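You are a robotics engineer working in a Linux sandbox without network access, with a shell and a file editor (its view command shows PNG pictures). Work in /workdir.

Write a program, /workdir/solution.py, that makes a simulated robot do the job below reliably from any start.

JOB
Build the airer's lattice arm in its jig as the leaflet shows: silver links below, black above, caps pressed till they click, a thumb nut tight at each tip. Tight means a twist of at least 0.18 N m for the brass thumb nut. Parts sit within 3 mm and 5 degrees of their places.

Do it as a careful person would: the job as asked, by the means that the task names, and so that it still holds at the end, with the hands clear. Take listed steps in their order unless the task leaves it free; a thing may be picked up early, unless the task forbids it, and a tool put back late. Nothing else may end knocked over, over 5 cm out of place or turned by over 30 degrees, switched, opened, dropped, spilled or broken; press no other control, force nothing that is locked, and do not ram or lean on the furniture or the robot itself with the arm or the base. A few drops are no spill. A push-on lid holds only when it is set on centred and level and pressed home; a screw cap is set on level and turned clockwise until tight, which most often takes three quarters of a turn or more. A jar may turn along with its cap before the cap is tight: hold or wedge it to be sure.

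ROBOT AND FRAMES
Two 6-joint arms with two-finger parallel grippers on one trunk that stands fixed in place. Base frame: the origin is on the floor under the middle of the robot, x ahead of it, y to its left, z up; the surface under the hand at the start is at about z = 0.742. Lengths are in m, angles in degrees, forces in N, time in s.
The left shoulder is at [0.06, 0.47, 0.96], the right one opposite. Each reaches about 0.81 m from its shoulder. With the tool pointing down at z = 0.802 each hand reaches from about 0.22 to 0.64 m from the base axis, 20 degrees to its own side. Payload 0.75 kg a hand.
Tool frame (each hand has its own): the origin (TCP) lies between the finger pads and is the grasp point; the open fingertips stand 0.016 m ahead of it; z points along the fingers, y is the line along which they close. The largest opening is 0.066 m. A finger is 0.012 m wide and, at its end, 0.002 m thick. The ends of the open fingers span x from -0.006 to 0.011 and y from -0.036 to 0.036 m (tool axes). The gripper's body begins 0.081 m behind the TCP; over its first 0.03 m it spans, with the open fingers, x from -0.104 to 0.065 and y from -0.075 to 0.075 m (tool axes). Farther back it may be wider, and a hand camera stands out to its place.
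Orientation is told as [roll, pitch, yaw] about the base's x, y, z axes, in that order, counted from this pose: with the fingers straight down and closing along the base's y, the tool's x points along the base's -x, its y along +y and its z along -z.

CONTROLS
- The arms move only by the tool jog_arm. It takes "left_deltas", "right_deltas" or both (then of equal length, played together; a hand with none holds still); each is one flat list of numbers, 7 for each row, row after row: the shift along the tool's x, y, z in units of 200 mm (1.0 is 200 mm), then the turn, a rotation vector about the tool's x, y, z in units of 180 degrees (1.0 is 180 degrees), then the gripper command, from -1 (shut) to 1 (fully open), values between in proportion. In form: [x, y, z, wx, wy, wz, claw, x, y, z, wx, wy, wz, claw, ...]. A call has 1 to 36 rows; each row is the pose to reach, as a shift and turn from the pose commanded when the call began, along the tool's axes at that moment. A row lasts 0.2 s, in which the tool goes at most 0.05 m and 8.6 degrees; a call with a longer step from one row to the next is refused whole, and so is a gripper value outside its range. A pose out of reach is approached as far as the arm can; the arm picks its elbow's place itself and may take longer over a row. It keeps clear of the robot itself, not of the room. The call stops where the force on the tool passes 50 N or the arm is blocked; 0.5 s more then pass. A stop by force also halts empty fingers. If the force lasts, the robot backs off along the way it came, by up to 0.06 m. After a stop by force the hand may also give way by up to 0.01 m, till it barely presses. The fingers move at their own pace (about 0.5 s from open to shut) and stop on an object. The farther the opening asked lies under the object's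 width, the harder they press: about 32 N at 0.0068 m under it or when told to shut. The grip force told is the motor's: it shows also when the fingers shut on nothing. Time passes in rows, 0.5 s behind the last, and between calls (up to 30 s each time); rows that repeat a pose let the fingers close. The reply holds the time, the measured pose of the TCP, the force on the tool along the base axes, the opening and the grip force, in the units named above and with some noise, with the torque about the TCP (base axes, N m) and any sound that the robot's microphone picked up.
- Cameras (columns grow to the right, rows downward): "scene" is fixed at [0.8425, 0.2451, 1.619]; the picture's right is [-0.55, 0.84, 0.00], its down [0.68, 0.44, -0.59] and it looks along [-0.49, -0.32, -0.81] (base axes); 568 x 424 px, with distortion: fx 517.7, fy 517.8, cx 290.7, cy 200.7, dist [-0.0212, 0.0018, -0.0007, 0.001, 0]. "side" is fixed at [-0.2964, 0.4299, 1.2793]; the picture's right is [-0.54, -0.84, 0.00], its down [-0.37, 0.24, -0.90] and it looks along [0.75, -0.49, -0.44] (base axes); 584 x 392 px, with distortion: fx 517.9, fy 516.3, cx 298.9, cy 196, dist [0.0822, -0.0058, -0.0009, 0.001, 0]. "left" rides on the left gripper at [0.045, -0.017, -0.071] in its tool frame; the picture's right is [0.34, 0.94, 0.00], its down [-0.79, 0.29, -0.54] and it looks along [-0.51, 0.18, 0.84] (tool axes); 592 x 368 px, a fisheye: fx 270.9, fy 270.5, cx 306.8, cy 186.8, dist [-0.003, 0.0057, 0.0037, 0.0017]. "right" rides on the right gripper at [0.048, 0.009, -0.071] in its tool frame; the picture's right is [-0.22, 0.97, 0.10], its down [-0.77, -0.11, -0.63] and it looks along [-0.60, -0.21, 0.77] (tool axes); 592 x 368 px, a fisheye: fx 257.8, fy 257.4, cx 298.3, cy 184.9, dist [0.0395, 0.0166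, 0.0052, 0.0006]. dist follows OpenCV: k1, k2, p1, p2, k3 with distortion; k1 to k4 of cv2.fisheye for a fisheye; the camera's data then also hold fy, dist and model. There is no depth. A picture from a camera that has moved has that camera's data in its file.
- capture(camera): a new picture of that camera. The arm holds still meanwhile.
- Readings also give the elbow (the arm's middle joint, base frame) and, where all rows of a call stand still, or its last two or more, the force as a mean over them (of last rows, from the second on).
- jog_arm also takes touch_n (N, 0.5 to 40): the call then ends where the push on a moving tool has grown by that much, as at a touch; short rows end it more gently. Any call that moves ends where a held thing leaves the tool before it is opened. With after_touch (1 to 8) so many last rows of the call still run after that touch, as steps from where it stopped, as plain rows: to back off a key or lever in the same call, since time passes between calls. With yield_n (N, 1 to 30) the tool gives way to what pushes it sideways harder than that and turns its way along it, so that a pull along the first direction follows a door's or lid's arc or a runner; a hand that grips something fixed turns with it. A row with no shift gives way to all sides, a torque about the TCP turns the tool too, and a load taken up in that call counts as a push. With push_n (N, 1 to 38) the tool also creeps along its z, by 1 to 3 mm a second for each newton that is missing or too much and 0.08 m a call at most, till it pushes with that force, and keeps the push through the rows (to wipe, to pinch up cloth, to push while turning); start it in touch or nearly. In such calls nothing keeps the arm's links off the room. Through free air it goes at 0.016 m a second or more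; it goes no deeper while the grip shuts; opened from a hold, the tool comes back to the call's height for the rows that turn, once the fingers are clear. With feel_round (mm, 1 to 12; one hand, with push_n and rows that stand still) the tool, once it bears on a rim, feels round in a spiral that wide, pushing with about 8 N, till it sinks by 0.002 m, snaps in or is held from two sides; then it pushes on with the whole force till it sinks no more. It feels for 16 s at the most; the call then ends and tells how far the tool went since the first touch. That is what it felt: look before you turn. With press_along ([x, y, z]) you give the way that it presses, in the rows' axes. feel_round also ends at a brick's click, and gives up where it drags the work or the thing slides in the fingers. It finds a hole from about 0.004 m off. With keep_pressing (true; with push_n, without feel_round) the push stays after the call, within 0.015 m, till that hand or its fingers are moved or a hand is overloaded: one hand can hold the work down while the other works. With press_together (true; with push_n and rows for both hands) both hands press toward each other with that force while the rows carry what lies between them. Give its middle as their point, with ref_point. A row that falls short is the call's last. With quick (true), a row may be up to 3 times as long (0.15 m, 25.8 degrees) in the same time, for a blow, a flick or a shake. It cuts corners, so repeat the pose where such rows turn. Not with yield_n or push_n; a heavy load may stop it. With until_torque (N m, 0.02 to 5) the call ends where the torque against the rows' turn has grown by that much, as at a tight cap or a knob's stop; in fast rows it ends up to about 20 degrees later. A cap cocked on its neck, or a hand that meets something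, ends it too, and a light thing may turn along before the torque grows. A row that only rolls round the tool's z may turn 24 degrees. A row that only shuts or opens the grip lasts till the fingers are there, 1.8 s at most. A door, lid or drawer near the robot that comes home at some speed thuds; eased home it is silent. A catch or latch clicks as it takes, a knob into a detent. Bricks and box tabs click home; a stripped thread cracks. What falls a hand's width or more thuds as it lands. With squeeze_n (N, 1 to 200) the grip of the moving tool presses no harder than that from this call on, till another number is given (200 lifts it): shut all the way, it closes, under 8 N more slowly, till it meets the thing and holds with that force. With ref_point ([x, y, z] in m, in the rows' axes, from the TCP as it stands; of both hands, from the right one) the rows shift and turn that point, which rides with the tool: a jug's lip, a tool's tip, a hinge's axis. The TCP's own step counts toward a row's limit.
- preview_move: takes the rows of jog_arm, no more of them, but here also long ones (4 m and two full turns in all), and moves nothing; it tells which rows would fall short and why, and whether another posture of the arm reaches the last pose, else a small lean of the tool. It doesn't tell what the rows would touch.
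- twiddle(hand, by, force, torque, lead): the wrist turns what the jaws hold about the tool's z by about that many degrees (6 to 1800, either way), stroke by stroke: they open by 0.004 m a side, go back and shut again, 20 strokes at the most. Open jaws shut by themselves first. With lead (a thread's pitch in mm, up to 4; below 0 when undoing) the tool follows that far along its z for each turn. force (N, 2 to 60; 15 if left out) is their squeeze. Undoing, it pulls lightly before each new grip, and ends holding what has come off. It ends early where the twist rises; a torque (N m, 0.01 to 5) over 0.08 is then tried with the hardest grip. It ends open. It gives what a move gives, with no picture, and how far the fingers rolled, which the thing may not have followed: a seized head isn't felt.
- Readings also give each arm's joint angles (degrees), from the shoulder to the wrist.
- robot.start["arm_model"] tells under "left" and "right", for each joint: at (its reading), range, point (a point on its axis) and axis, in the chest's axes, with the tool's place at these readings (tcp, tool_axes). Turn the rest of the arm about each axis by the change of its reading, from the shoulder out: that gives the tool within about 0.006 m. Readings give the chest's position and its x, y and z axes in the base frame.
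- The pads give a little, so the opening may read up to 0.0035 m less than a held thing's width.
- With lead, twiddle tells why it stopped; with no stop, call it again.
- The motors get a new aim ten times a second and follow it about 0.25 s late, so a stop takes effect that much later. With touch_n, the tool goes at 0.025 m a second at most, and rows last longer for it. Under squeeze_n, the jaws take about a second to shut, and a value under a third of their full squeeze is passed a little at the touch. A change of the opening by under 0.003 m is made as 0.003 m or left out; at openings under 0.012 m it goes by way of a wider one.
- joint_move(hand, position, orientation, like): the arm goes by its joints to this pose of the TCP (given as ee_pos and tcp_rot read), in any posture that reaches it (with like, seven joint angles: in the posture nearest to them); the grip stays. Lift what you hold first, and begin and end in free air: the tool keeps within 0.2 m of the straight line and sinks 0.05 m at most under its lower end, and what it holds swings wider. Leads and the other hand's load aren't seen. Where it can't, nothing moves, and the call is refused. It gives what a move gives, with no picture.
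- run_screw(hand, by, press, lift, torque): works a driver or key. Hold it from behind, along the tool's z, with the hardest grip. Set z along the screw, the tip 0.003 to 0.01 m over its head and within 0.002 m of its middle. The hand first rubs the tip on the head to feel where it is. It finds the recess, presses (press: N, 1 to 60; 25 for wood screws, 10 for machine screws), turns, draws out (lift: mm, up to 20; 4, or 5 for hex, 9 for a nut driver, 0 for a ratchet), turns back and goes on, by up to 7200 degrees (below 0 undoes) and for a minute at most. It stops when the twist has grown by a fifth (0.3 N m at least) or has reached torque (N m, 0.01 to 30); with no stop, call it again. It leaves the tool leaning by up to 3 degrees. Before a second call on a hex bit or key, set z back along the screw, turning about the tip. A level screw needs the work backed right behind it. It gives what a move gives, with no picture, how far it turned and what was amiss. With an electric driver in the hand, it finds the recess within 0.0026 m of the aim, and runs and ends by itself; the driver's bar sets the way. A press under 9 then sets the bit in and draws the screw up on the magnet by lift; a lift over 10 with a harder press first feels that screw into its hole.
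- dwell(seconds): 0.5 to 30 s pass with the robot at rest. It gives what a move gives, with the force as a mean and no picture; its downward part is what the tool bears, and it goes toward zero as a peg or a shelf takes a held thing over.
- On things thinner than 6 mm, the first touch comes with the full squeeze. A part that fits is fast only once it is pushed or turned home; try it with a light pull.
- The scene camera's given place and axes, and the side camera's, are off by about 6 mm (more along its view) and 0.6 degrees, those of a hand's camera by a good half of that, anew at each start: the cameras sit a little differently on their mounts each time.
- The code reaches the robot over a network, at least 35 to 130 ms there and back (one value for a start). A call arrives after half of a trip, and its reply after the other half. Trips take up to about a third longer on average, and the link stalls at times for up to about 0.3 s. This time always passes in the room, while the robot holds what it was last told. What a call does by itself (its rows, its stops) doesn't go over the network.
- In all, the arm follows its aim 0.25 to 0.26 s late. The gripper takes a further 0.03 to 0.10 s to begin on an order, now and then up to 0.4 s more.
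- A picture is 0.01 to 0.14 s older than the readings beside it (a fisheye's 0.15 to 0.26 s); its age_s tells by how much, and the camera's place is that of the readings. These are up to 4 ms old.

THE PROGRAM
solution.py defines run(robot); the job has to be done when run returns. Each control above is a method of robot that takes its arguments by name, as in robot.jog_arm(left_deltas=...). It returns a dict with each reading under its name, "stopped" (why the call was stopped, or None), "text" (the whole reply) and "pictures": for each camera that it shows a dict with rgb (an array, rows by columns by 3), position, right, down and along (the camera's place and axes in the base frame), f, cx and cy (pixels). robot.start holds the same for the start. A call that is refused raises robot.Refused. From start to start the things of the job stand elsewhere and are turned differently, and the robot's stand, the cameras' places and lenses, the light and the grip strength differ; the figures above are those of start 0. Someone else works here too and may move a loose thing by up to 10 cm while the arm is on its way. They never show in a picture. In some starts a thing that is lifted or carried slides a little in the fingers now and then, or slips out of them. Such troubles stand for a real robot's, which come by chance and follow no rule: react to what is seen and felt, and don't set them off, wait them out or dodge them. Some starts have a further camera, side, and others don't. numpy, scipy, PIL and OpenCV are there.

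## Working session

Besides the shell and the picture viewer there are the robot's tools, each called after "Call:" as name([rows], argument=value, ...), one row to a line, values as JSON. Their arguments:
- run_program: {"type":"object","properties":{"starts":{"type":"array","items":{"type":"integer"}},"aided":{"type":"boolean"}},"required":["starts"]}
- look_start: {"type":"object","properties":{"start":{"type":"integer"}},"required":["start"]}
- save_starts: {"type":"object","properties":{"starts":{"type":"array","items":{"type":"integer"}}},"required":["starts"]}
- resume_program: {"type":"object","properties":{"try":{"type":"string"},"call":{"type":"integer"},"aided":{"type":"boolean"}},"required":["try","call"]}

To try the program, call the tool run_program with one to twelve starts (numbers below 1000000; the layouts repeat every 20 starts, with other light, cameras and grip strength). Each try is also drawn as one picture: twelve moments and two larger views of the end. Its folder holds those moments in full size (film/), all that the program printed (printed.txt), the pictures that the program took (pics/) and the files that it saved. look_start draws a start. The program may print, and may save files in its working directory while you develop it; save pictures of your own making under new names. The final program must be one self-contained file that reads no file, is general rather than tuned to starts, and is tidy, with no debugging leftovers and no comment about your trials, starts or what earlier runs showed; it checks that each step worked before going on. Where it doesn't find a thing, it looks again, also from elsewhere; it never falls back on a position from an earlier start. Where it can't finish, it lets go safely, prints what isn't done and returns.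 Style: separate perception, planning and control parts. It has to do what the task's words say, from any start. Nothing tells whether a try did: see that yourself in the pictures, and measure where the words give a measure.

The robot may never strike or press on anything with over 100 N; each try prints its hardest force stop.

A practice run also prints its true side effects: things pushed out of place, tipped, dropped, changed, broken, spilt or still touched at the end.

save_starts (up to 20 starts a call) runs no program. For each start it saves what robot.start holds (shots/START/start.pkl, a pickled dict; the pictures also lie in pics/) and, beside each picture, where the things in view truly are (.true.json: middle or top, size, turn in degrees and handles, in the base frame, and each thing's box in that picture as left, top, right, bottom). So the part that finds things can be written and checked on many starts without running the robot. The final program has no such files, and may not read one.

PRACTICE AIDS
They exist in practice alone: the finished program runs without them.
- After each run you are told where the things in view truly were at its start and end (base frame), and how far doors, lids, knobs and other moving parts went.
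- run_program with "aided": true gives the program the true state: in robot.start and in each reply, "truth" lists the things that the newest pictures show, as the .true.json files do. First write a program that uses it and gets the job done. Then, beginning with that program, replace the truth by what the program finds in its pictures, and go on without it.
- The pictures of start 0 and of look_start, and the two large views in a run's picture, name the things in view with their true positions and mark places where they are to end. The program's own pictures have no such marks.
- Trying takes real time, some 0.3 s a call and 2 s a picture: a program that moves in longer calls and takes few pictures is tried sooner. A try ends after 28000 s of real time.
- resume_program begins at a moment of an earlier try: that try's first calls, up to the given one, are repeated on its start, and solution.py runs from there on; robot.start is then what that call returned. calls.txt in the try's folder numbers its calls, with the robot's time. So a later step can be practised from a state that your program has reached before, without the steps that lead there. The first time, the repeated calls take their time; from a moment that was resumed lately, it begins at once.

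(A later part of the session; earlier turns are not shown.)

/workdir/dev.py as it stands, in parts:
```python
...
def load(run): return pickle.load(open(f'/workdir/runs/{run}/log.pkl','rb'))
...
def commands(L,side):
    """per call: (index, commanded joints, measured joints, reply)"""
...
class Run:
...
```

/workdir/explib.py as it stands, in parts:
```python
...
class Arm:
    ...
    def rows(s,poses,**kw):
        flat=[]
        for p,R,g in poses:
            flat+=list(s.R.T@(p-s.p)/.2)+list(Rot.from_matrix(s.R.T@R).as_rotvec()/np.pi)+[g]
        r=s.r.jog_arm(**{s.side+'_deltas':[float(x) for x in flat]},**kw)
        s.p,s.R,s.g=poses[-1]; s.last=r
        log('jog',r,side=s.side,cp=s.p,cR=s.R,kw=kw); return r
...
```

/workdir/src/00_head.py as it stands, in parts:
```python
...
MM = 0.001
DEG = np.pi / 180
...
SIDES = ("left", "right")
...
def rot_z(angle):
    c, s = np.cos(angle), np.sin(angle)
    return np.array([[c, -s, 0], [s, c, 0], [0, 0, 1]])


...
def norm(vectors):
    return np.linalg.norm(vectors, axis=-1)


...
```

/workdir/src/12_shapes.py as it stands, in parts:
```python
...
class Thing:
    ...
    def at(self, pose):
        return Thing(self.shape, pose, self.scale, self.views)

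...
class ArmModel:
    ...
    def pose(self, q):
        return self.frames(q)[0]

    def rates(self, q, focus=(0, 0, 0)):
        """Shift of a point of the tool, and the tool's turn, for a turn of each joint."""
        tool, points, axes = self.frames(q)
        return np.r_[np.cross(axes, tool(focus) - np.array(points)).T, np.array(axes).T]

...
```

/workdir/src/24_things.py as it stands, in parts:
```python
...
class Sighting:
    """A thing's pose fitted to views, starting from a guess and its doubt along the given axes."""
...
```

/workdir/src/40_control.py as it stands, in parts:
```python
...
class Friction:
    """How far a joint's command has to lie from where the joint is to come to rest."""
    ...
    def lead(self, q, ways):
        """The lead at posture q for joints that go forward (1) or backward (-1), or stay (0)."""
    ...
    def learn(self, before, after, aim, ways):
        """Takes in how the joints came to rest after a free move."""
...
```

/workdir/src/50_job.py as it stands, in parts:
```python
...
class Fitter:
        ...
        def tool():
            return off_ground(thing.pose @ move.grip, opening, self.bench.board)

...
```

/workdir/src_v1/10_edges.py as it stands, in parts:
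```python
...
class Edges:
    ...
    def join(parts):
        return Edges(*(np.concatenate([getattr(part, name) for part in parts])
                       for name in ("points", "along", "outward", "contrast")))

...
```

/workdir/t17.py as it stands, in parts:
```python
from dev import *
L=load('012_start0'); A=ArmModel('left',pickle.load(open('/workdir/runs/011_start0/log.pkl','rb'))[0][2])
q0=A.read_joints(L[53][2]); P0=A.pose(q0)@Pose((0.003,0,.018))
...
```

View /workdir/v/a.png

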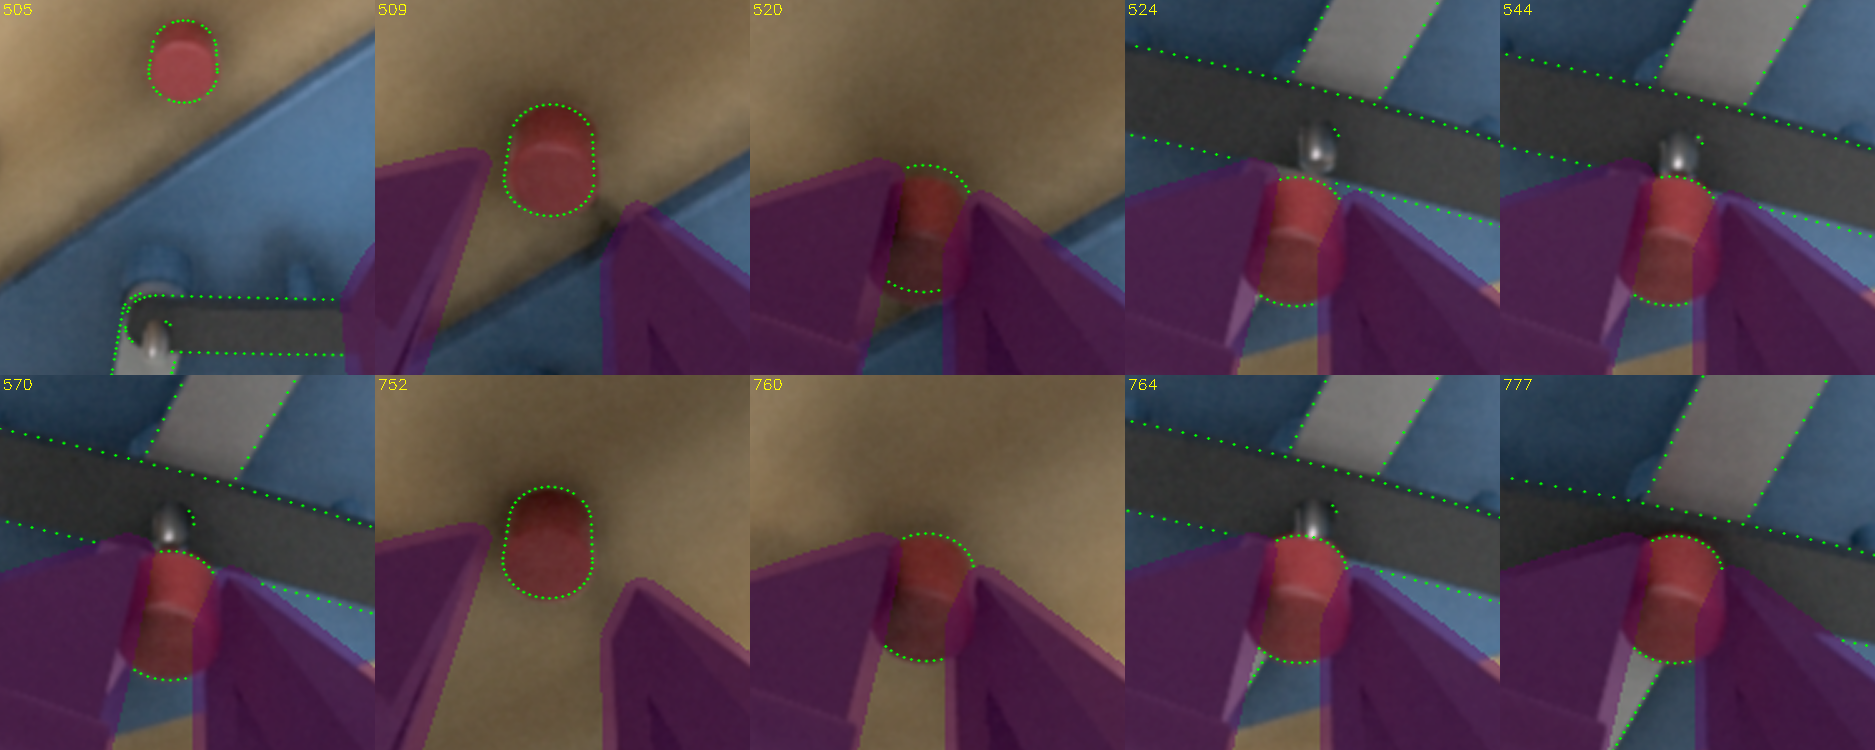

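```bash
cd /workdir && cat > t24.py <<'E'
from dev import *
# shift of round things at the grasp; apparent radius of caps
for run in sys.argv[1:]:
    R=Run(run); K=sorted(R.K); print('==',run)
    for a,b in zip(K,K[1:]):
        if R.K[b]['held'] and not R.K[a]['held']:
            v=R[b]; h=v.held; g=h.at(v.tool@h.pose); ax=rot_z(np.arctan2(v.tool.R[1,0],v.tool.R[0,0]))
            S=Sighting(g,[v],(),np.r_[2*MM,.3*MM,.05*MM,.001,.001,.005],((8,4),(3,2)),axes=ax)
            r=[x[2] for x in R.L[:b] if 'left_ee_pos' in x[2]][-1]
            print(b,h.shape.name,v.side,'lean',round(180-h.pose.tilt/DEG),'mid',h.middle*1e3,'shift',S.step[:2]*1e3,round(S.step[5]/DEG,2),S.count,round(S.share,2),'open',round(r[v.side+'_gripper_width']*1e3-h.width*1e3,1))
E
python t24.py 018_start0 018_start11
cat > t25.py <<'E'
from dev import *
import re
for run in sys.argv[1:]:
    L=load(run); T=open(f'runs/{run}/dev.txt').read().split('\n')
    sett={int(l[1:l.index(']')]) for l in T if ' settle' in l}
    for side in SIDES:
        A,C=commands(L,side); F=Friction(A); rows=[[[],[]] for _ in range(6)]; still=[[] for _ in range(6)]
        for (i0,c0,q0,_),(i,c,q,r) in zip(C,C[1:]):
            if i==i0+1 and i in sett and i0 in sett:
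                for j in range(6):
                    d=(q-q0)[j]/DEG
                    if abs(d)>.06: w=np.zeros(6); w[j]=np.sign(d); rows[j][int(d>0)].append((c-q-F.lead(q,w))[j]/DEG)
        print(run,side,' | '.join('%d: -%3d %.2f~%.2f +%3d %.2f~%.2f'%(j,len(a),np.mean(a),np.std(a),len(b),np.mean(b),np.std(b)) for j,(a,b) in enumerate(rows) if a and b))
    # settle lengths
    n=0;out=[];last=-1
    for l in T:
        if ' settle' in l:
            k=int(l[1:l.index(']')])
            if k!=last+1 and n: out.append(n-1); n=0
            n+=1; last=k
    print(out,sum(out))
E
python t25.py 018_start0 018_start11 018_start15
```

```text
== 018_start0
50 long silver link left lean 20 mid [-38.83  -0.    26.64] shift [-0.13  0.11] 0.03 58 0.78 open -1.4
94 long silver link left lean 5 mid [-36.41  -0.    14.5 ] shift [-0.26  0.1 ] 0.07 90 0.93 open -1.4
170 short silver link left lean 1 mid [ 5.68  0.   11.17] shift [-0.31  0.22] -0.2 68 0.89 open -1.4
204 short silver link right lean 0 mid [ 1.42  0.   11.08] shift [-0.56 -0.1 ] 0.16 80 0.88 open -1.4
238 short silver link left lean 15 mid [ 5.97  0.   10.18] shift [-0.3  -0.01] -0.17 57 0.79 open -1.4
272 long black link right lean 16 mid [-34.84  -0.    21.34] shift [ 0.21 -0.21] 0.42 81 0.91 open -1.2
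310 long black link right lean 0 mid [-36.72  -0.    10.16] shift [ 0.24 -0.14] 0.35 110 0.94 open -1.2
346 short black link right lean 35 mid [ 5.34 -0.    8.7 ] shift [-0.39  0.1 ] 0.13 52 0.83 open -1.2
393 short black link right lean 0 mid [ 1.02  0.   11.04] shift [ 0.72 -0.05] 0.36 63 0.76 open -1.2
432 cap left lean 10 mid [ 3.34  0.   12.41] shift [-0.49 -0.14] 0.0 19 1.0 open -0.8
475 cap left lean 0 mid [ 3.38  0.   12.15] shift [-1.21 -0.08] -0.0 20 1.0 open -0.6
520 cap left lean 10 mid [ 2.92  0.   12.66] shift [-2.11 -0.13] -0.0 14 0.74 open -0.8
725 cap left lean 11 mid [ 3.46  0.   11.83] shift [ 3.19 -0.02] 0.0 13 0.59 open -0.3
760 cap left lean 10 mid [ 4.07  0.   12.61] shift [-0.49  0.12] 0.0 22 1.0 open -0.3
853 cap right lean 21 mid [ 3.95  0.   13.2 ] shift [ 0.11 -0.08] -0.0 21 0.84 open -0.3
915 cap right lean 5 mid [ 3.95  0.   12.29] shift [0.22 0.04] -0.0 22 0.96 open -0.8
966 cap right lean 5 mid [ 2.89  0.   12.02] shift [ 0.48 -0.01] -0.0 21 0.91 open -0.6
1014 cap right lean 5 mid [ 3.93  0.   12.95] shift [1.54 0.03] -0.0 25 0.96 open -0.3
1070 cap right lean 0 mid [ 4.12  0.   12.29] shift [0.05 0.05] 0.0 23 1.0 open -0.3
1111 thumb nut left lean 0 mid [ 3.    0.   12.23] shift [-0.85 -0.17] 0.0 26 0.7 open -1.5
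1305 thumb nut right lean 0 mid [ 3.66  0.   12.97] shift [0.26 0.07] -0.0 31 0.86 open -1.7
== 018_start11
58 long silver link left lean 30 mid [-34.08  -0.    32.55] shift [-0.01  0.07] 0.05 57 0.74 open -1.4
100 long silver link left lean 10 mid [-37.85   0.    19.39] shift [0.35 0.2 ] 0.13 84 0.83 open -1.4
145 short silver link left lean 0 mid [ 0.66 -0.   10.27] shift [-0.27  0.1 ] -0.07 68 0.83 open -1.4
187 short silver link right lean 10 mid [ 0.78  0.   11.67] shift [ 0.08 -0.47] -0.15 47 0.65 open -1.4
219 short silver link left lean 10 mid [ 5.56 -0.   10.97] shift [-0.28  0.06] 0.19 71 0.89 open -1.4
279 long black link right lean 5 mid [-34.41  -0.    13.81] shift [-0.32  0.74] -0.82 85 0.91 open -1.0
329 long black link right lean 0 mid [-38.92  -0.    10.21] shift [ 0.29 -0.42] 0.84 87 0.94 open -1.0
375 short black link right lean 25 mid [ 2.02  0.   12.26] shift [ 0.31 -0.01] -0.02 42 0.64 open -1.2
436 short black link right lean 0 mid [ 0.87 -0.    9.21] shift [0.05 0.44] -0.04 59 0.83 open -1.2
487 cap left lean 20 mid [ 2.93  0.   13.96] shift [-0.2 -0.1] -0.0 25 1.0 open -0.5
534 cap left lean 5 mid [ 3.32  0.   12.9 ] shift [-0.38  0.02] -0.0 22 1.0 open -0.5
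580 cap right lean 10 mid [ 3.6   0.   13.22] shift [0.29 0.08] -0.0 18 0.86 open -0.5
620 cap right lean 10 mid [ 3.69  0.   12.84] shift [-0.38  0.06] -0.0 19 0.86 open -0.5
676 cap right lean 0 mid [ 3.04  0.   12.06] shift [2.24 0.02] -0.0 24 1.0 open -0.4
757 cap right lean 0 mid [ 3.11  0.   11.93] shift [ 1.35 -0.04] 0.0 22 0.96 open -0.4
823 cap right lean 0 mid [ 3.43  0.   12.07] shift [0.05 0.1 ] 0.0 21 0.95 open -0.7
018_start0 left 1: - 25 -0.06~0.75 + 94 -0.31~0.22 | 2: - 97 0.94~0.28 + 16 0.22~0.60 | 3: - 56 0.16~0.17 + 42 -0.13~0.19 | 4: - 51 -0.06~0.25 + 95 -0.40~0.26 | 5: - 80 0.08~0.21 + 80 -0.03~0.22
018_start0 right 0: -  6 0.08~0.11 +  9 -0.22~0.03 | 1: - 16 0.18~0.41 + 35 -0.12~0.44 | 2: -  7 0.52~0.11 + 14 -0.54~0.11 | 3: - 46 0.20~0.16 + 47 -0.13~0.18 | 4: - 64 0.13~0.30 + 40 -0.30~0.24 | 5: - 60 0.11~0.28 + 46 -0.07~0.18
[0, 3, 1, 6, 1, 3, 2, 4, 2, 3, 1, 3, 1, 5, 0, 1, 0, 2, 1, 5, 0, 1, 1, 1, 1, 2, 2, 1, 1, 2, 1, 2, 1, 1, 4, 6, 1, 2, 1, 2, 0, 1, 1, 4, 1, 4, 1, 2, 1, 7, 4, 9, 9, 9, 31, 10, 15, 8, 15, 3, 2, 0, 4, 0, 1, 0, 4, 1, 3, 0, 0, 3, 3, 4, 7, 9, 1, 1, 2, 3, 2, 5, 1, 2, 2, 11, 1, 3, 4, 5, 0, 2, 2, 3, 0, 4, 3, 1, 3, 7, 4, 5, 4, 2, 4, 3, 1, 10, 1, 4, 2, 4, 5, 7, 6, 4, 2] 389
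018_start11 left 0: -  1 -0.07~0.00 +  1 -0.28~0.00 | 1: -  3 -0.12~0.06 + 15 0.02~0.16 | 3: - 12 0.19~0.17 + 13 -0.17~0.19 | 4: - 21 0.01~0.30 + 11 -0.16~0.26 | 5: - 12 0.09~0.19 + 14 -0.07~0.31
018_start11 right 1: - 19 0.42~0.62 + 44 -0.16~0.54 | 2: -  7 0.39~0.12 +  1 -0.52~0.00 | 3: - 30 0.17~0.15 + 28 -0.20~0.16 | 4: - 46 0.06~0.24 + 37 -0.21~0.25 | 5: - 45 0.17~0.23 + 35 -0.03~0.21
[0, 2, 3, 6, 0, 3, 1, 1, 1, 2, 1, 1, 0, 1, 0, 10, 2, 2, 0, 1, 2, 6, 1, 0, 8, 1, 4, 1, 1, 4, 3, 1, 4, 2, 7, 2, 3, 1, 5, 1, 7, 0, 7, 3, 3, 0, 4, 3, 2, 0, 8, 2, 1, 0, 2, 4, 4, 2, 0, 0, 5, 3, 3, 2, 3, 1, 2, 2, 15, 0, 1, 1] 184
018_start15 left 0: -  1 -0.13~0.00 +  3 -0.15~0.15 | 1: -  9 0.49~0.66 +  8 -0.16~0.26 | 2: -  3 0.28~0.07 +  5 -0.67~0.06 | 3: - 14 0.15~0.19 + 11 -0.12~0.14 | 4: - 25 0.18~0.24 +  6 -0.08~0.20 | 5: - 11 0.08~0.25 + 14 -0.22~0.24
018_start15 right 1: -  3 0.47~0.78 + 10 -0.20~0.28 | 2: -  3 0.33~0.04 +  1 -0.57~0.00 | 3: -  6 0.11~0.13 +  8 -0.28~0.13 | 4: - 12 0.18~0.17 +  5 -0.17~0.09 | 5: -  9 0.25~0.17 +  5 -0.06~0.14
[1, 5, 5, 2, 1, 2, 0, 2, 1, 1, 1, 0, 1, 0, 4, 2, 7, 1, 1, 1, 7, 2, 3, 0, 1, 2, 1, 0, 2, 2, 3, 0, 6, 0, 1, 0, 0, 0, 2, 0, 0, 0, 1, 0] 71
```

```bash
cd /workdir && cat > t26.py <<'E'
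from dev import *
run=sys.argv[1]; L=load(run)
for side in SIDES:
    A,C=commands(L,side); F=Friction(A); rows=[]
    for (i0,c0,q0,_),(i,c,q,r) in zip(C,C[1:]):
        d=(q-q0)/DEG; res=(c-q-F.lead(q,np.sign(d)))/DEG; res[abs(d)<.5]=np.nan; rows.append(np.r_[i,np.where(d>0,res,np.nan),np.where(d<0,res,np.nan)])
    rows=np.array(rows); print(side,[i for i,(n,k,r) in enumerate(L) if n=='joint_move' and k['hand']==side])
    import warnings; warnings.simplefilter('ignore')
    for a in range(0,len(rows),45): b=rows[a:a+45]; m=np.nanmedian(b[:,1:],0); print(int(b[0,0]),m[:6],m[6:])
A,C=commands(L,'left'); F=Friction(A)
for (i0,c0,q0,_),(i,c,q,r) in zip(C,C[1:]):
    if 521<i<540: print(i,q/DEG if i==523 else '',(q-q0)/DEG,(c-q-F.lead(q,np.zeros(6)))/DEG,r['left_force'])
E
python t26.py 018_start0
```

```text
left [1]
2 [ 0.04 -0.03 -0.21 -0.04  0.03  0.01] [-0.02  0.16  0.11  0.01 -0.07  0.05]
85 [  nan -0.18 -0.37 -0.1  -0.11 -0.18] [ 0.04 -0.09 -0.03  0.32  0.05  0.13]
136 [-0.11 -0.34 -0.28 -0.07  0.04 -0.14] [-0.07 -0.01  0.07  0.09  0.04 -0.23]
232 [-0.04 -0.26  0.11 -0.25 -0.16 -0.06] [-0.09 -0.24  0.44  0.15  0.14  0.03]
445 [-0.07 -0.27 -0.04  0.03 -0.29 -0.11] [-0.18 -0.36  0.59   nan -0.   -0.07]
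496 [-0.08 -0.27  0.43 -0.05 -0.43 -0.14] [-0.11 -0.45  1.19  0.24 -0.36  0.  ]
546 [  nan -0.54  0.63   nan -0.68  0.13] [  nan -0.47  1.26   nan -0.31 -0.03]
592 [  nan -0.42  0.9    nan -0.65 -0.02] [  nan -0.76  1.27   nan -0.46  0.1 ]
638 [  nan   nan  0.6    nan -0.56 -0.13] [  nan -0.48  1.33  0.28 -0.21  0.08]
685 [ 0.05 -0.3   0.48 -0.17 -0.09  0.08] [-0.   -0.19  0.58  0.07 -0.34  0.12]
742 [ 0.02 -0.19  0.04 -0.09 -0.05  0.14] [-0.06 -0.    0.11 -0.01  0.02  0.12]
1104 [-0.13 -0.16  0.18 -0.16 -0.12  0.24] [  nan -0.15  0.13   nan -0.1  -0.16]
1154 [  nan   nan -0.15 -0.06 -0.13  0.18] [  nan   nan  0.4   0.09  0.26 -0.09]
1201 [  nan -0.32  0.08 -0.18 -0.35  0.25] [  nan   nan  0.36  0.18  0.02 -0.16]
1249 [-0.05   nan  0.1  -0.08 -0.51  0.22] [  nan -0.06  0.43   nan  0.22 -0.33]
right [3, 809, 819, 831]
4 [ 0.01 -0.13  0.   -0.05 -0.17 -0.02] [ 0.03  0.24  0.23  0.25 -0.01 -0.04]
265 [-0.05 -0.18  0.14 -0.1   0.   -0.16] [ 0.08  0.11 -0.11  0.23 -0.05  0.11]
322 [ 0.11 -0.01 -0.33  0.06 -0.17  0.03] [0.02 0.07 0.04 0.06 0.14 0.11]
375 [-0.05 -0.16  0.11 -0.03 -0.21 -0.23] [-0.1   0.18  0.03  0.27  0.16 -0.16]
792 [ 0.15 -0.08 -0.05 -0.21 -0.22  0.12] [ 0.1   0.51 -0.    0.02 -0.08  0.12]
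859 [ 0.02 -0.05 -0.27 -0.1  -0.13 -0.15] [  nan  0.09  0.13  0.36  0.3  -0.12]
907 [-0.04  0.05 -0.23 -0.05 -0.06  0.02] [-0.11  0.02 -0.09  0.14  0.16 -0.11]
958 [ 0.19  0.03 -0.11 -0.17  0.02  0.12] [0.02 0.05 0.11  nan 0.   0.1 ]
1009 [-0.1  -0.16 -0.14 -0.02 -0.28  0.05] [0.13 0.09 0.12 0.19 0.   0.  ]
1066 [-0.17 -0.15  0.11  0.04 -0.4   0.05] [ 0.05  0.07 -0.08   nan -0.25  0.05]
1303 [  nan -0.04  0.68  0.04 -0.42  0.21] [-0.1  -0.02  0.22  0.27 -0.27 -0.13]
1353 [-0.15 -0.21  0.04 -0.15 -0.46  0.2 ] [  nan  0.16  0.18  0.3  -0.05 -0.04]
1401 [  nan -0.05 -0.18 -0.08 -0.49  0.15] [ nan 0.22 0.13 0.28 0.04 0.09]
1449 [  nan   nan  0.43   nan -0.42  0.24] [ 0.11  0.14  0.13   nan -0.11   nan]
522  [  7.69   9.12 -17.79   2.28   8.96  -8.08] [ 0.05  0.13  0.7   0.11 -0.22 -0.17] [-8.2, 9.3, 0.4]
523 [-48.72  50.67  55.88   0.17  62.46  -6.93] [-0.19  0.59  0.9  -0.02 -1.5  -0.19] [-0.06  0.45  1.13 -0.01 -0.55  0.24] [1.8, -2.2, 2.9]
525  [ 0.01  0.46 -0.01  0.34 -0.19  0.02] [-0.06  0.54  0.55  0.45 -0.1  -0.39] [0.1, 0.2, 2.0]
526  [-0.01  0.36  0.07  0.07 -0.01 -0.02] [-0.03  0.39  0.39  0.47 -0.25 -0.35] [-6.3, 6.6, 0.5]
527  [ 0.    0.03 -0.14  0.41 -0.16 -0.39] [-0.04 -2.14  0.56  0.15 -0.07 -0.03] [7.8, -9.7, -1.9]
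528  [ 0.03 -0.   -0.11 -0.2   0.45 -0.19] [-0.06 -2.16  0.47 -0.11 -0.13 -0.11] [-1.1, 1.2, -2.8]
529  [-0.01  0.32 -0.79  0.04  0.42 -1.6 ] [-0.02  0.12  1.12  0.02 -0.64  0.12] [-7.8, 8.7, -0.2]
530  [-0.01  0.52 -0.92  0.04  0.88 -0.41] [-0.02 -0.04  1.22  0.01 -0.64 -0.39] [-4.9, 5.3, 1.7]
531  [-0.    0.16 -0.4  -0.03  0.22 -0.94] [-0.03  0.15  0.67  0.08 -0.09 -0.19] [-8.3, 9.6, 0.9]
532  [-0.    0.33 -0.78 -0.    0.89 -0.4 ] [-0.03  0.05  1.03  0.05 -0.47  0.14] [-8.0, 9.1, 0.5]
533  [ 0.    0.02 -0.04 -0.01  0.07  0.  ] [-0.03  0.38  0.27  0.05  0.13  0.13] [-8.5, 9.5, 0.5]
534  [ 0.03  0.17 -0.25 -0.02  0.54  0.07] [-0.06  0.34  0.47  0.06 -0.18  0.04] [-9.1, 10.3, 0.5]
535  [-0.    0.09 -0.09  0.02  0.01 -0.3 ] [-0.02  0.48  0.3   0.01 -0.24 -0.37] [-6.4, 7.8, 0.7]
536  [-0.    0.01  0.    0.01 -0.01 -0.8 ] [-0.02  0.52  0.2   0.02  0.14 -0.2 ] [-6.7, 7.1, 0.6]
537  [-0.01  0.3  -0.33 -0.02  0.49 -0.4 ] [-0.02  0.27  0.52  0.05 -0.26 -0.33] [-7.2, 7.3, 1.8]
538  [ 0.02  0.36 -0.6  -0.01  0.09 -0.08] [-0.05  0.28  0.79  0.04 -0.62  0.04] [-8.6, 8.9, 0.8]
539  [-0.02  0.38 -0.47  0.02  0.33 -0.81] [-0.    0.42  0.65  0.01 -0.24 -0.03] [-7.1, 7.7, 1.8]
```

```bash
cd /workdir && cat > t27.py <<'E'
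from dev import *
L=load('018_start0')
A,C=commands(L,'left'); F=Friction(A)
for (i0,c0,q0,_),(i,c,q,r) in zip(C,C[1:]):
    if 761<i<773 or 434<i<446 or 510<i<520 or 686<i<693:
        d=(q-q0)/DEG; w=np.sign(d)*(abs(d)>.06); res=(c-q-F.lead(q,w))/DEG; res[w==0]=np.nan
        print(i,round(r['time_s']),(q/DEG)[[1,2,4]].round(),d[[0,1,2,4]],res[[0,1,2,4]],len(L[i][1]['left_deltas'])//7)
print([l for l in L[530][2]['text'].split('\n')])
E
python t27.py
```

```text
435 692 [49. 60. 61.] [-0.03  1.1   0.21 -0.76] [  nan -0.25  0.07  0.03] 4
437 692 [49. 60. 61.] [-0.    0.31 -0.13 -0.25] [  nan -0.3   0.62 -0.11] 1
438 693 [49. 60. 61.] [ 0.01  0.08 -0.03 -0.13] [  nan -0.22   nan  0.3 ] 1
439 694 [50. 59. 61.] [ 0.01  0.19 -0.27 -0.05] [  nan -0.29  0.74   nan] 1
440 695 [50. 59. 62.] [ 0.    0.   -0.03  0.57] [  nan   nan   nan -0.18] 1
441 696 [50. 59. 62.] [ 0.04 -0.   -0.07  0.  ] [ nan  nan 0.53  nan] 1
442 697 [50. 59. 62.] [-0.04  0.11 -0.    0.01] [  nan -0.15   nan   nan] 1
443 697 [50. 59. 62.] [ 0.01  0.27 -0.01 -0.02] [  nan -0.22   nan   nan] 1
444 698 [50. 59. 61.] [-0.    0.08 -0.07 -0.47] [  nan -0.01  0.53 -0.09] 1
445 699 [50. 59. 61.] [ 0.02  0.25 -0.03 -0.02] [  nan -0.07   nan   nan] 1
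511 773 [46. 75. 48.] [0.   0.44 0.01 0.03] [  nan -0.33   nan   nan] 1
512 774 [46. 75. 47.] [ 0.05  0.02 -0.03 -0.25] [  nan   nan   nan -0.17] 1
513 775 [46. 75. 47.] [0. 0. 0. 0.] [nan nan nan nan] 1
514 776 [46. 75. 47.] [ 0.   -0.01  0.    0.01] [nan nan nan nan] 1
515 777 [46. 75. 47.] [ 0.   -0.07  0.01 -0.06] [ nan -0.2  nan  nan] 1
516 778 [46. 75. 47.] [0.09 0.01 0.03 0.09] [-0.25   nan   nan -0.1 ] 1
517 778 [46. 75. 48.] [-0.01  0.01 -0.03  0.2 ] [  nan   nan   nan -0.51] 1
518 780 [46. 75. 48.] [ 0.03  0.01 -0.02 -0.01] [nan nan nan nan] 3
519 782 [45. 75. 49.] [ 0.03 -0.85 -0.56  1.48] [  nan -0.57  0.68 -0.19] 6
687 924 [51. 53. 65.] [ 0.03 -1.3  -1.36  2.14] [  nan -0.42  0.54 -0.12] 5
688 926 [40. 74. 55.] [ -7.78 -10.8   20.58  -9.81] [ 0.16 -0.08  0.2  -0.34] 8
689 928 [45. 74. 49.] [-0.07  4.86  0.69 -5.38] [ 0.39 -0.36  0.74 -0.77] 8
690 929 [46. 74. 49.] [ 0.08  0.31  0.02 -0.21] [-0.17 -0.27   nan -0.46] 1
691 930 [46. 74. 48.] [ 0.04  0.22 -0.   -0.71] [  nan -0.17   nan -0.07] 1
692 931 [46. 74. 48.] [-0.    0.17  0.01 -0.28] [  nan -0.12   nan  0.07] 1
762 1064 [49. 57. 62.] [ 10.61  15.71 -30.03  14.09] [-0.12 -0.19  0.53  0.02] 10
763 1065 [50. 58. 60.] [-0.26  0.62  1.07 -1.46] [ 0.08 -0.09  0.13  0.25] 4
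765 1066 [50. 58. 60.] [ 0.    0.33 -0.04  0.06] [  nan -0.25   nan -0.21] 1
766 1067 [50. 58. 60.] [ 0.01  0.12 -0.1  -0.28] [  nan -0.1   0.71 -0.03] 1
767 1068 [50. 58. 60.] [ 0.    0.01 -0.02 -0.12] [ nan  nan  nan 0.31] 1
768 1069 [50. 58. 60.] [-0.01  0.1   0.04  0.11] [  nan -0.04   nan  0.1 ] 1
769 1070 [51. 58. 60.] [-0.02  0.27 -0.12  0.28] [  nan -0.15  0.71 -0.48] 1
770 1070 [51. 58. 60.] [-0.01  0.25  0.01 -0.46] [  nan -0.06   nan -0.01] 1
771 1071 [51. 58. 60.] [ 0.01  0.06 -0.1   0.06] [ nan 0.12 0.69  nan] 1
772 1072 [51. 58. 60.] [-0.02  0.51 -0.   -0.2 ] [  nan -0.15   nan -0.12] 1
['time_s: 793.0', 'left_ee_pos: [0.4552, 0.024, 0.815]', 'left_tcp_rot: [-0.8, -9.8, -39.4]', 'left_force: [-4.9, 5.3, 1.7]', 'left_moment: [-0.01, 0.01, -0.05]', 'left_gripper_width: 0.0133', 'left_finger_force: 32.5', 'left_joint angles: [48.7, 52.3, 0.0, 54.0, -0.9, 63.9, 9.5]', 'left_elbow: [0.241, 0.264, 1.096]', 'right_ee_pos: [0.3076, -0.3615, 0.9285]', 'right_tcp_rot: [-3.2, -1.5, 19.9]', 'right_force: [5.0, 3.5, -0.3]', 'right_moment: [0.09, -0.1, -0.01]', 'right_gripper_width: 0.0655', 'right_finger_force: 0.0', 'right_joint angles: [26.2, -11.2, 0.0, 128.6, -3.8, 61.6, 8.1]', 'right_elbow: [0.06, -0.4701, 1.2658]', "left joints allow a turn about the tool's z of: [180.0, -160.0]", 'chest position: [-0.0001, -0.0, 0.9601]', 'chest axes: [[1.0, 0.0, 0.0], [0.0, 1.0, 0.0], [0.0, 0.0, 1.0]]']
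```

```bash
cd /workdir && cat > t28.py <<'E'
from dev import *
import warnings; warnings.simplefilter('ignore')
D=[]
for run in ('018_start0','018_start11','018_start15','011_start0','011_start1','011_start4'):
    L=load(run); T=open(f'runs/{run}/dev.txt').read().split('\n')
    sett={int(l[1:l.index(']')]) for l in T if ' settle' in l}; touch={int(l[1:l.index(']')]) for l in T if ' sink' in l or ' wind' in l or ' press' in l}
    for side in SIDES:
        A,C=commands(L,side); rows=[]
        for (i0,c0,q0,_),(i,c,q,r) in zip(C,C[1:]):
            kind='touch' if i in touch or i0 in touch else 'nudge' if i in sett and i0 in sett and i==i0+1 else 'same' if norm(c-c0)<1e-6 else 'move'
            rows.append((i,kind,c,q0,q,r['time_s'],r[side+'_gripper_width']))
        D.append((run,side,A,rows))
pickle.dump(D,open('fric.pkl','wb'))
for run,side,A,rows in D:
    F=Friction(A); out=[]
    R=np.array([np.r_[q[2]/DEG,(q-q0)[2]/DEG,(c-q-F.lead(q,np.sign(q-q0)))[2]/DEG] for i,k,c,q0,q,t,w in rows if k in('move','nudge')])
    for lo,hi in((30,50),(50,60),(60,70),(70,85),(85,105),(105,140)):
        m=(R[:,0]>lo)&(R[:,0]<=hi); out.append('%5.2f(%2d)/%5.2f(%2d)'%(np.median(R[m&(R[:,1]>.3),2]),sum(m&(R[:,1]>.3)),np.median(R[m&(R[:,1]<-.3),2]),sum(m&(R[:,1]<-.3))))
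    print(run[:3],run[9:].ljust(2),side[0],' '.join(out))
E
python t28.py
```

```text
018 0  l   nan( 0)/ 0.75( 1)  0.73(13)/ 1.13(52) -0.40( 2)/ 0.22(11)  0.19(22)/ 0.54(23)  0.09( 2)/ 0.20( 9)  0.05(24)/-0.02(18)
018 0  r   nan( 0)/ 0.12( 2) -0.46( 2)/-0.08( 5) -0.11( 2)/ 0.27(14)  0.11(13)/ 0.08(21) -0.11(22)/ 0.03(25)  0.06(21)/-0.14( 7)
018 11 l   nan( 0)/ 0.15( 1) -0.06( 2)/ 0.24( 6) -0.02( 4)/ 0.17(22) -0.09( 4)/ 0.21( 6) -0.00( 3)/-0.03( 4)  0.01(23)/-0.15(10)
018 11 r   nan( 0)/  nan( 0)  0.05( 2)/-0.03( 7) -0.54( 2)/-0.42( 9)  0.05( 8)/-0.01(21)  0.02(17)/-0.07(37) -0.32(41)/-0.22(48)
018 15 l   nan( 0)/  nan( 0) -0.38( 1)/-0.18( 8) -0.62(12)/-0.27(42) -1.12(12)/-0.30(24) -0.25( 3)/-0.14( 9) -0.31(21)/-0.22(20)
018 15 r   nan( 0)/  nan( 0)   nan( 0)/ 0.39( 3) -0.20( 3)/ 0.09(13) -0.65( 4)/-0.01( 5) -0.15( 1)/-0.22( 2)  0.02(13)/-0.09( 7)
011 0  l   nan( 0)/ 0.14( 1) -0.25( 1)/ 0.48( 3) -0.09( 2)/-0.09( 6) -0.08( 3)/-0.03( 5)   nan( 0)/  nan( 0) -0.09( 9)/-0.11(10)
011 0  r   nan( 0)/ 0.58( 3)   nan( 0)/  nan( 0)  0.05( 1)/ 0.03( 7) -0.22( 5)/-0.08( 8)  0.06( 3)/-0.19( 1) -0.08( 8)/-0.34( 5)
011 1  l   nan( 0)/  nan( 0) -0.20( 1)/ 0.40(11)  0.17( 6)/ 0.16(13) -1.05( 1)/  nan( 0)  0.08( 3)/-0.04( 4) -0.10( 9)/-0.22( 3)
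011 1  r   nan( 0)/ 0.98( 1)  0.11( 5)/ 0.50(28) -0.49( 2)/ 0.05( 1)   nan( 0)/  nan( 0) -0.06( 3)/ 0.02( 5)  0.03( 8)/-0.07( 4)
011 4  l   nan( 0)/  nan( 0)  0.01( 3)/ 0.25( 7) -0.49( 2)/ 0.04( 4) -0.09( 2)/ 0.03( 2)  0.07( 1)/  nan( 0) -0.01( 7)/-0.11( 7)
011 4  r -0.09( 1)/ 0.11( 2) -0.75( 1)/-0.02( 4) -0.17( 2)/-0.12( 8) -0.73( 3)/-0.05( 5) -0.05( 4)/-0.17( 3)  0.01( 5)/-0.51( 3)
```

```bash
cd /workdir && cat > t29.py <<'E'
from dev import *
from scipy.optimize import minimize
D=pickle.load(open('fric.pkl','rb')); S=[]
for run,side,A,rows in D:
    F=Friction(A); seq=[]; tl=0
    for i,k,c,q0,q,t,w in rows:
        sag=F.lead(q,np.ones(6))-F.forward; J=A.rates(q,(0,0,.011))
        seq.append((k,(c-sag-q0)/DEG,(q-q0)/DEG,J*np.repeat([DEG/MM,1],3)[:,None],norm(A.pose(q).p-A.pose(q0).p),t-tl,c,q0,q)); tl=t
    S.append((A,seq))
def report(E,tag):
    for kind in('nudge','move'):
        e=np.array([x for k,x in E if k==kind]); print(tag,kind,len(e),'rms',np.sqrt((e**2).mean(0)),'med',np.median(abs(e),0),'P(xy<.5)',np.mean(norm(e[:,:2])<.5).round(2))
E=[]
for A,seq in S:
    F=Friction(A)
    for k,u,d,J,dist,dt,c,q0,q in seq:
        f=(c-q0-F.lead(q,np.ones(6)))/DEG; b=(c-q0-F.lead(q,-np.ones(6)))/DEG; p=np.clip(0,f,np.maximum(f,b))
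        if k=='nudge' or k=='move' and (abs(d[1:3])>.3).all(): E.append((k,J@(d-p)))
        if k in('nudge','move'): F.learn(q0,q,c,np.sign(p)*(abs(p)>(.5 if k=='move' else 0)))
report(E,'old')
def run(th,out=None):
    sb,rb,sw,rw,se,Ld,Lt,sl,sl1=np.exp(th[:9]); lim=th[9:]; ll=0
    for A,seq in S:
        x=np.r_[np.zeros(6),lim]; P0=np.diag(np.r_[[sb]*3,[rb]*3,[sl]*12]**2); P0[13,13]=sl1**2; P=P0.copy(); W=np.diag(np.repeat([sw,rw],3)**2)
        for k,u,d,J,dist,dt,*_ in seq:
            a=np.exp(-dist/Ld-dt/Lt); M=np.r_[[a]*6,[1]*12]; x=x*M; P=P*M*M[:,None]+P0*(1-M**2)
            if k not in('nudge','move'): continue
            K=np.linalg.inv(J); off=K@x[:6]; f=u+off-x[6:12]; b=u+off-x[12:]; p=np.where(f>b,np.where(f+b>0,f,b),np.clip(0,f,b))
            if k=='nudge' or (abs(d[1:3])>.3).all():
                e=J@(d-p); ll+=np.log1p((e[:2]@e[:2]+e[2]**2/2+e[3:]@e[3:])/.3)*(1 if k=='nudge' else .4)
                if out is not None: out.append((k,e))
            w=np.sign(d)*(abs(d)>(.5 if k=='move' else .06)); w=np.where((w==0)&(k=='nudge'),np.sign(p),w); m=w!=0
            if not m.any(): continue
            H=np.c_[-K,np.diag(w>0),np.diag(w<0)][m]; Rm=K[m]@W@K[m].T+np.diag((se**2+.2*(np.arange(6)==1)*(w<0))[m]); G=P@H.T@np.linalg.inv(H@P@H.T+Rm)
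            x=x+G@np.clip((u-d)[m]-H@x,-1,1); P=P-G@H@P
    return ll
th=np.r_[np.log([1.2,.15,.5,.15,.08,.2,200,.1,.3]),Friction.FORWARD/DEG,Friction.BACKWARD/DEG]
E=[]; print(run(th,E)); report(E,'kf')
r=minimize(run,th,method='Powell',options=dict(maxfev=900,xtol=.1,ftol=1e-3)); E=[]; print(run(r.x,E),np.exp(r.x[:9]),r.x[9:]); report(E,'opt')
E
time python t29.py
```

```text
old nudge 903 rms [0.69 0.68 1.2  0.18 0.18 0.13] med [0.43 0.43 0.63 0.11 0.11 0.07] P(xy<.5) 0.33
old move 965 rms [1.35 1.18 4.35 0.45 0.41 0.2 ] med [0.74 0.65 1.21 0.18 0.18 0.12] P(xy<.5) 0.15
2476.152226154495
kf nudge 903 rms [0.73 0.67 1.5  0.2  0.2  0.14] med [0.45 0.42 0.67 0.13 0.13 0.07] P(xy<.5) 0.32
kf move 965 rms [1.31 1.15 4.42 0.43 0.4  0.19] med [0.72 0.64 1.44 0.17 0.19 0.11] P(xy<.5) 0.16
2246.4634240263777 [ 1.97  0.38  1.16  0.37  0.    0.15 12.68  0.06  0.  ] [ 0.14 -0.19  0.14  0.07  0.17  0.22 -0.14 -2.62 -0.73 -0.17 -0.26 -0.15]
opt nudge 903 rms [0.7  0.62 1.18 0.18 0.19 0.14] med [0.42 0.39 0.55 0.12 0.12 0.07] P(xy<.5) 0.35
opt move 965 rms [1.3  1.17 4.46 0.45 0.41 0.19] med [0.65 0.59 1.14 0.16 0.18 0.12] P(xy<.5) 0.18
real	2m36.231s
user	2m36.092s
sys	0m0.067s
```

```bash
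cd /workdir && cat > t30.py <<'E'
exec(open('t29.py').read().split('E=[]')[0])
for decay,gain,thr in((.8,.3,None),(.8,.3,.06),(.8,.3,.15),(.9,.25,.15),(.9,.15,.06),(.95,.15,.1),(.9,.15,None)):
  E=[];E2=[]
  for n,(A,seq) in enumerate(S):
    F=Friction(A)
    for j,(k,u,d,J,dist,dt,c,q0,q) in enumerate(seq):
        f=(c-q0-F.lead(q,np.ones(6)))/DEG; b=(c-q0-F.lead(q,-np.ones(6)))/DEG; p=np.clip(0,f,np.maximum(f,b))
        if k=='nudge':
            E.append(J@(d-p))
            if n==0 and 522<D[0][3][j][0]<686: E2.append(J@(d-p))
        if k in('nudge','move'):
            w=np.sign(p)*(abs(p)>(.5 if k=='move' else 0))
            if thr and k=='nudge': w=np.where(abs(d)>thr,np.sign(d),w)
            s=np.clip(c-q-F.lead(q,w),-.5*DEG,.5*DEG); s*=(d*w>.06)|(s*w>0); F.drift=decay*F.drift+gain*s
            F.forward+=.1*s*(w>0)+.01*(F.FORWARD-F.forward); F.backward+=.1*s*(w<0)+.01*(F.BACKWARD-F.backward)
  e=np.array(E); e2=np.array(E2); print(decay,gain,thr,np.sqrt((e**2).mean(0))[:3],np.mean(norm(e[:,:2])<.5).round(3),'episode',e2.mean(0)[:3],e2.std(0)[:3])
E
python t30.py; for s in 0 11 15; do grep '] left' runs/018_start$s/dev.txt | awk '{printf "%s/%s ",$3,$5}'; echo; done; grep -h SEATED runs/018_start{0,11,15}/dev.txt | sed 's/array//g;s/  */ /g;s/[],()[]//g' | cut -d' ' -f3-; grep -h -B1 snap runs/018_start{0,11}/dev.txt | grep press | cut -c1-70; grep -e NUT -e wind runs/018_start0/dev.txt | awk '/NUT/{printf "\n%s %s %s %s: ",$3,$4,$5,$NF} /wind/{printf "%s ",$4}'
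```

```text
0.8 0.3 None [0.69 0.68 1.2 ] 0.329 episode [ 0.83 -0.95  1.26] [0.51 0.54 1.23]
0.8 0.3 0.06 [0.66 0.61 1.16] 0.361 episode [ 0.28 -0.25  0.2 ] [0.49 0.5  1.28]
0.8 0.3 0.15 [0.64 0.61 1.13] 0.37 episode [ 0.28 -0.27  0.19] [0.51 0.51 1.23]
0.9 0.25 0.15 [0.64 0.6  1.11] 0.372 episode [ 0.24 -0.23  0.14] [0.5  0.48 1.22]
0.9 0.15 0.06 [0.68 0.62 1.21] 0.343 episode [ 0.29 -0.26  0.23] [0.48 0.48 1.21]
0.95 0.15 0.1 [0.66 0.6  1.15] 0.362 episode [ 0.22 -0.19  0.11] [0.48 0.46 1.16]
0.9 0.15 None [0.71 0.69 1.25] 0.315 episode [ 0.84 -0.96  1.27] [0.49 0.49 1.19]
-0.4/4.4 3.9/4.4 3.4/4.4 -0.2/4.4 1.4/4.0 0.8/4.4 -0.2/4.4 0.2/14.6 0.2/14.5 0.2/17.2 -0.2/17.1 1.2/10.7 1.5/10.5 10.6/10.5 10.6/10.5 10.4/10.5 10.8/10.5 10.7/10.5 10.7/10.5 3.6/4.0 2.3/10.5 11.0/10.5 2.4/10.5 9.6/10.6 1.1/10.6 0.9/10.6 1.8/10.6 3.1/10.5 6.8/13.2 6.3/13.1 
0.4/4.2 5.7/4.2 0.7/4.2 1.0/4.0 0.3/4.2 -0.1/4.2 1.1/13.9 0.2/13.8 20.8/16.4 1.4/16.4 -0.2/16.1 1.4/10.2 1.7/10.0 2.7/10.0 9.9/10.0 2.9/10.0 9.8/10.1 2.2/10.1 2.6/10.1 2.2/10.1 
0.7/4.8 1.4/4.8 2.1/4.0 1.0/4.8 0.9/4.8 -0.2/16.0 0.1/16.0 1.5/4.0 
317 0.93 0.93  0.49 -0.44 0.15  0.29 -0.41 -0.06 312 0.92 0.93  0.51 -0.43 0.06  0.  -0.  -0.04
324 0.92 0.91  0.57 -0.27 0.06  0.29 -0.39 -0.04 322 0.91 0.89  0.57 -0.27 0.03  0.  -0.01 -0.03
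209 0.9 0.85 0.52 0.01 0.04  0.25 -0.36 -0.02 209 0.9 0.85 0.51 0.  0.02  0.  -0.  -0.02
197 0.91 0.89  0.29 -0.28 0.36 -0.15 0.09 0.19 198 0.91 0.89  0.37 -0.27 0.16 -0.  -0.  0.23
269 0.96 0.95 0.81 0.69 0.44 -0.49 -0.12 -0.25 275 0.98 0.97 0.81 0.57 0.15 -0.02 0.01 -0.2 
299 0.97 0.96 0.84 0.64 0.22 0.14 0.29 0.01 298 0.97 0.95 0.86 0.61 0.09 -0.01 0.01 0.02
148 0.91 0.89 0.46 1.04 0.6  -0.26 -0.32 -0.26 150 0.91 0.89 0.56 1.01 0.1   0.  -0.  -0.26
174 0.96 0.95 0.51 0.48 0.44 -0.01 0.08 -0.25 175 0.95 0.93 0.56 0.43 0.17 -0.  0.  -0.25
295 0.89 0.91  0.51 -0.35 0.19  0.17 -0.1  0.01 296 0.89 0.91  0.58 -0.38 0.05 0.01 0.  0.01
318 0.92 0.91  0.61 -0.37 -0.01  0.14 -0.17 -0.05 317 0.91 0.91  0.6  -0.38 -0.   0.  -0.  -0.05
170 0.79 0.7  0.29 0.58 -0.31  0.53 -0.13 0.17 172 0.81 0.73  0.3  0.46 -0.14 0.01 0.  0.12
196 0.89 0.86  0.54 -0.26 0.27  0.07 0.05 -0.03 195 0.89 0.86  0.59 -0.27 0.15  0.  0.  -0.04
281 0.95 0.93 0.39 1.07 0.27 -0.48 -0.54 0.32 282 0.95 0.93 0.47 1.08 0.14 -0.01 -0.  0.3 
286 0.94 0.91 0.43 0.46 0.5  -0.47 -0.36 -0.27 288 0.95 0.92 0.58 0.45 0.12 -0.  0.  -0.28
158 0.88 0.9 0.55 1.55 0.38 -0.4  -0.46 -0.12 159 0.9 0.93 0.71 1.61 0.11  0.  -0.  -0.1
158 0.88 0.78 0.38 0.38 0.56 0.01 0.07 0.28 157 0.86 0.75 0.44 0.51 0.2  -0.  0.  0.27
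294 0.92 0.92  0.19 -0.26 0.56 -0.21 0.16 0.09 300 0.93 0.93  0.4  -0.27 0.11 -0.  -0.  0.15
342 0.93 0.95  0.34 0.02 -0.1   0.02 -0.03 0.23 342 0.94 0.95  0.32 0.01 -0.06 -0.  -0.  0.23
219 0.93 0.91  0.2  -0.04 0.24 -0.15 0.14 0.  215 0.93 0.91  0.22 -0.03 0.14 -0.  0.  0.03
203 0.88 0.88  0.64 -0.14 0.21  0.19 -0.49 0.03 200 0.88 0.86  0.66 -0.12 0.1  -0.  -0.01 0.09
280 0.94 0.95 0.61 1.18 0.5   0.01 0.19 -0.14 280 0.95 0.96 0.63 1.05 0.2  -0.01 0.01 -0.14
293 0.97 0.95  0.2  0.02 -0.07 -0.2  -0.06 -0.27 293 0.97 0.95  0.18 0.04 -0.02 -0.02 0.01 -0.23
[456]   press 10 [ 1.06 -0.97  0.14] [ 0.3 -0.8 10.1]
[498]   press 10 [ 0.18 -0.22  0.17] [ 0.   0.3 11.3]
[780]   press 10 [ 1.28 -1.27  0.33] [ 4.7 -5.3 13.2]
[899]   press 6 [0.47 0.24 0.15] [ 2.6  3.1 10.7]
[949]   press 6 [0.35 0.34 0.01] [-0.1  0.8  9.8]
[996]   press 2 [0.15 0.12 0.03] [-1.1 -2.3  6.5]
[1039]   press 10 [1.11 0.79 0.15] [ 2.1  0.3 12.3]
[1092]   press 2 [0.3  0.1  0.03] [1.8 1.1 7.2]
[516]   press 26 [ 1.69 -1.51  0.17] [ 13.6 -11.9  24.3]
[557]   press 22 [ 0.35 -0.65  0.5 ] [ 4.1 -5.3 24.2]
[604]   press 22 [ 0.77  1.63 -0.13] [ 7.8 10.  23.4]
[657]   press 18 [1.15 1.34 0.16] [ 2.9  3.6 23.2]
[712]   press 18 [ 0.15  0.55 -0.01] [ 1.9  2.6 24.1]
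[794]   press 18 [0.12 0.49 0.06] [-0.5 -0.3 22.6]
[846]   press 18 [0.06 0.56 0.09] [ 1.2  0.2 23.5]

(0.7 171.0 29.3 0.94: 0.06 0.02 0.05 0.03 0.01 0.01 0.04 0.06 
(0.9 171.4 29.3 0.87: 0.0 0.01 0.03 0.02 0.06 0.02 0.05 0.08 
(1.2 171.3 27.9 0.85: 0.06 0.06 0.05 0.02 0.04 -0.01 0.08 0.07 
(1.2 171.4 26.9 0.84: 0.01 0.0 0.01 -0.02 0.06 0.04 0.09 0.04 
(1.2 171.4 26.2 0.84: 0.01 -0.01 0.03 0.05 0.05 0.08 0.04 0.03 
(1.2 171.3 25.1 0.85: 0.01 -0.02 0.03 0.0 0.0 0.05 0.06 0.05 
(1.2 171.0 24.4 0.84: 0.01 0.02 -0.01 0.04 0.01 0.07 0.01 0.04 0.03 0.03 0.04 0.07 0.02 0.05 0.01 0.03 0.09 0.08 0.06 0.06 0.04 0.03 
(1.3 171.1 23.7 0.8: 0.02 0.06 -0.03 0.0 -0.04 0.0 0.03 0.1 0.35 
(0.9 -171.6 29.3 0.98: 0.06 0.06 0.08 -0.03 0.04 0.04 0.03 0.06 
(1.1 -171.8 28.8 0.85: 0.02 0.04 0.03 0.06 0.06 0.03 0.03 0.05 
(1.2 -172.3 28.0 0.86: 0.05 0.01 0.03 0.0 0.01 -0.01 0.01 0.03 
(0.8 -172.3 27.1 0.87: 0.01 0.01 0.03 0.05 0.03 0.03 0.1 0.02 
(1.1 -172.2 26.1 0.93: 0.02 0.0 -0.03 0.02 0.04 0.07 0.06 0.02 
(1.2 -172.3 25.1 0.87: 0.03 0.01 0.06 0.05 0.01 0.05 0.04 0.1 
(1.2 -171.9 24.8 0.85: 0.02 0.01 0.05 0.02 0.0 0.08 0.0 0.07 
(1.0 -172.3 23.7 0.85: 0.01 0.0 0.0 0.02 0.03 0.05 0.24 0.32 0.32 0.4 
```

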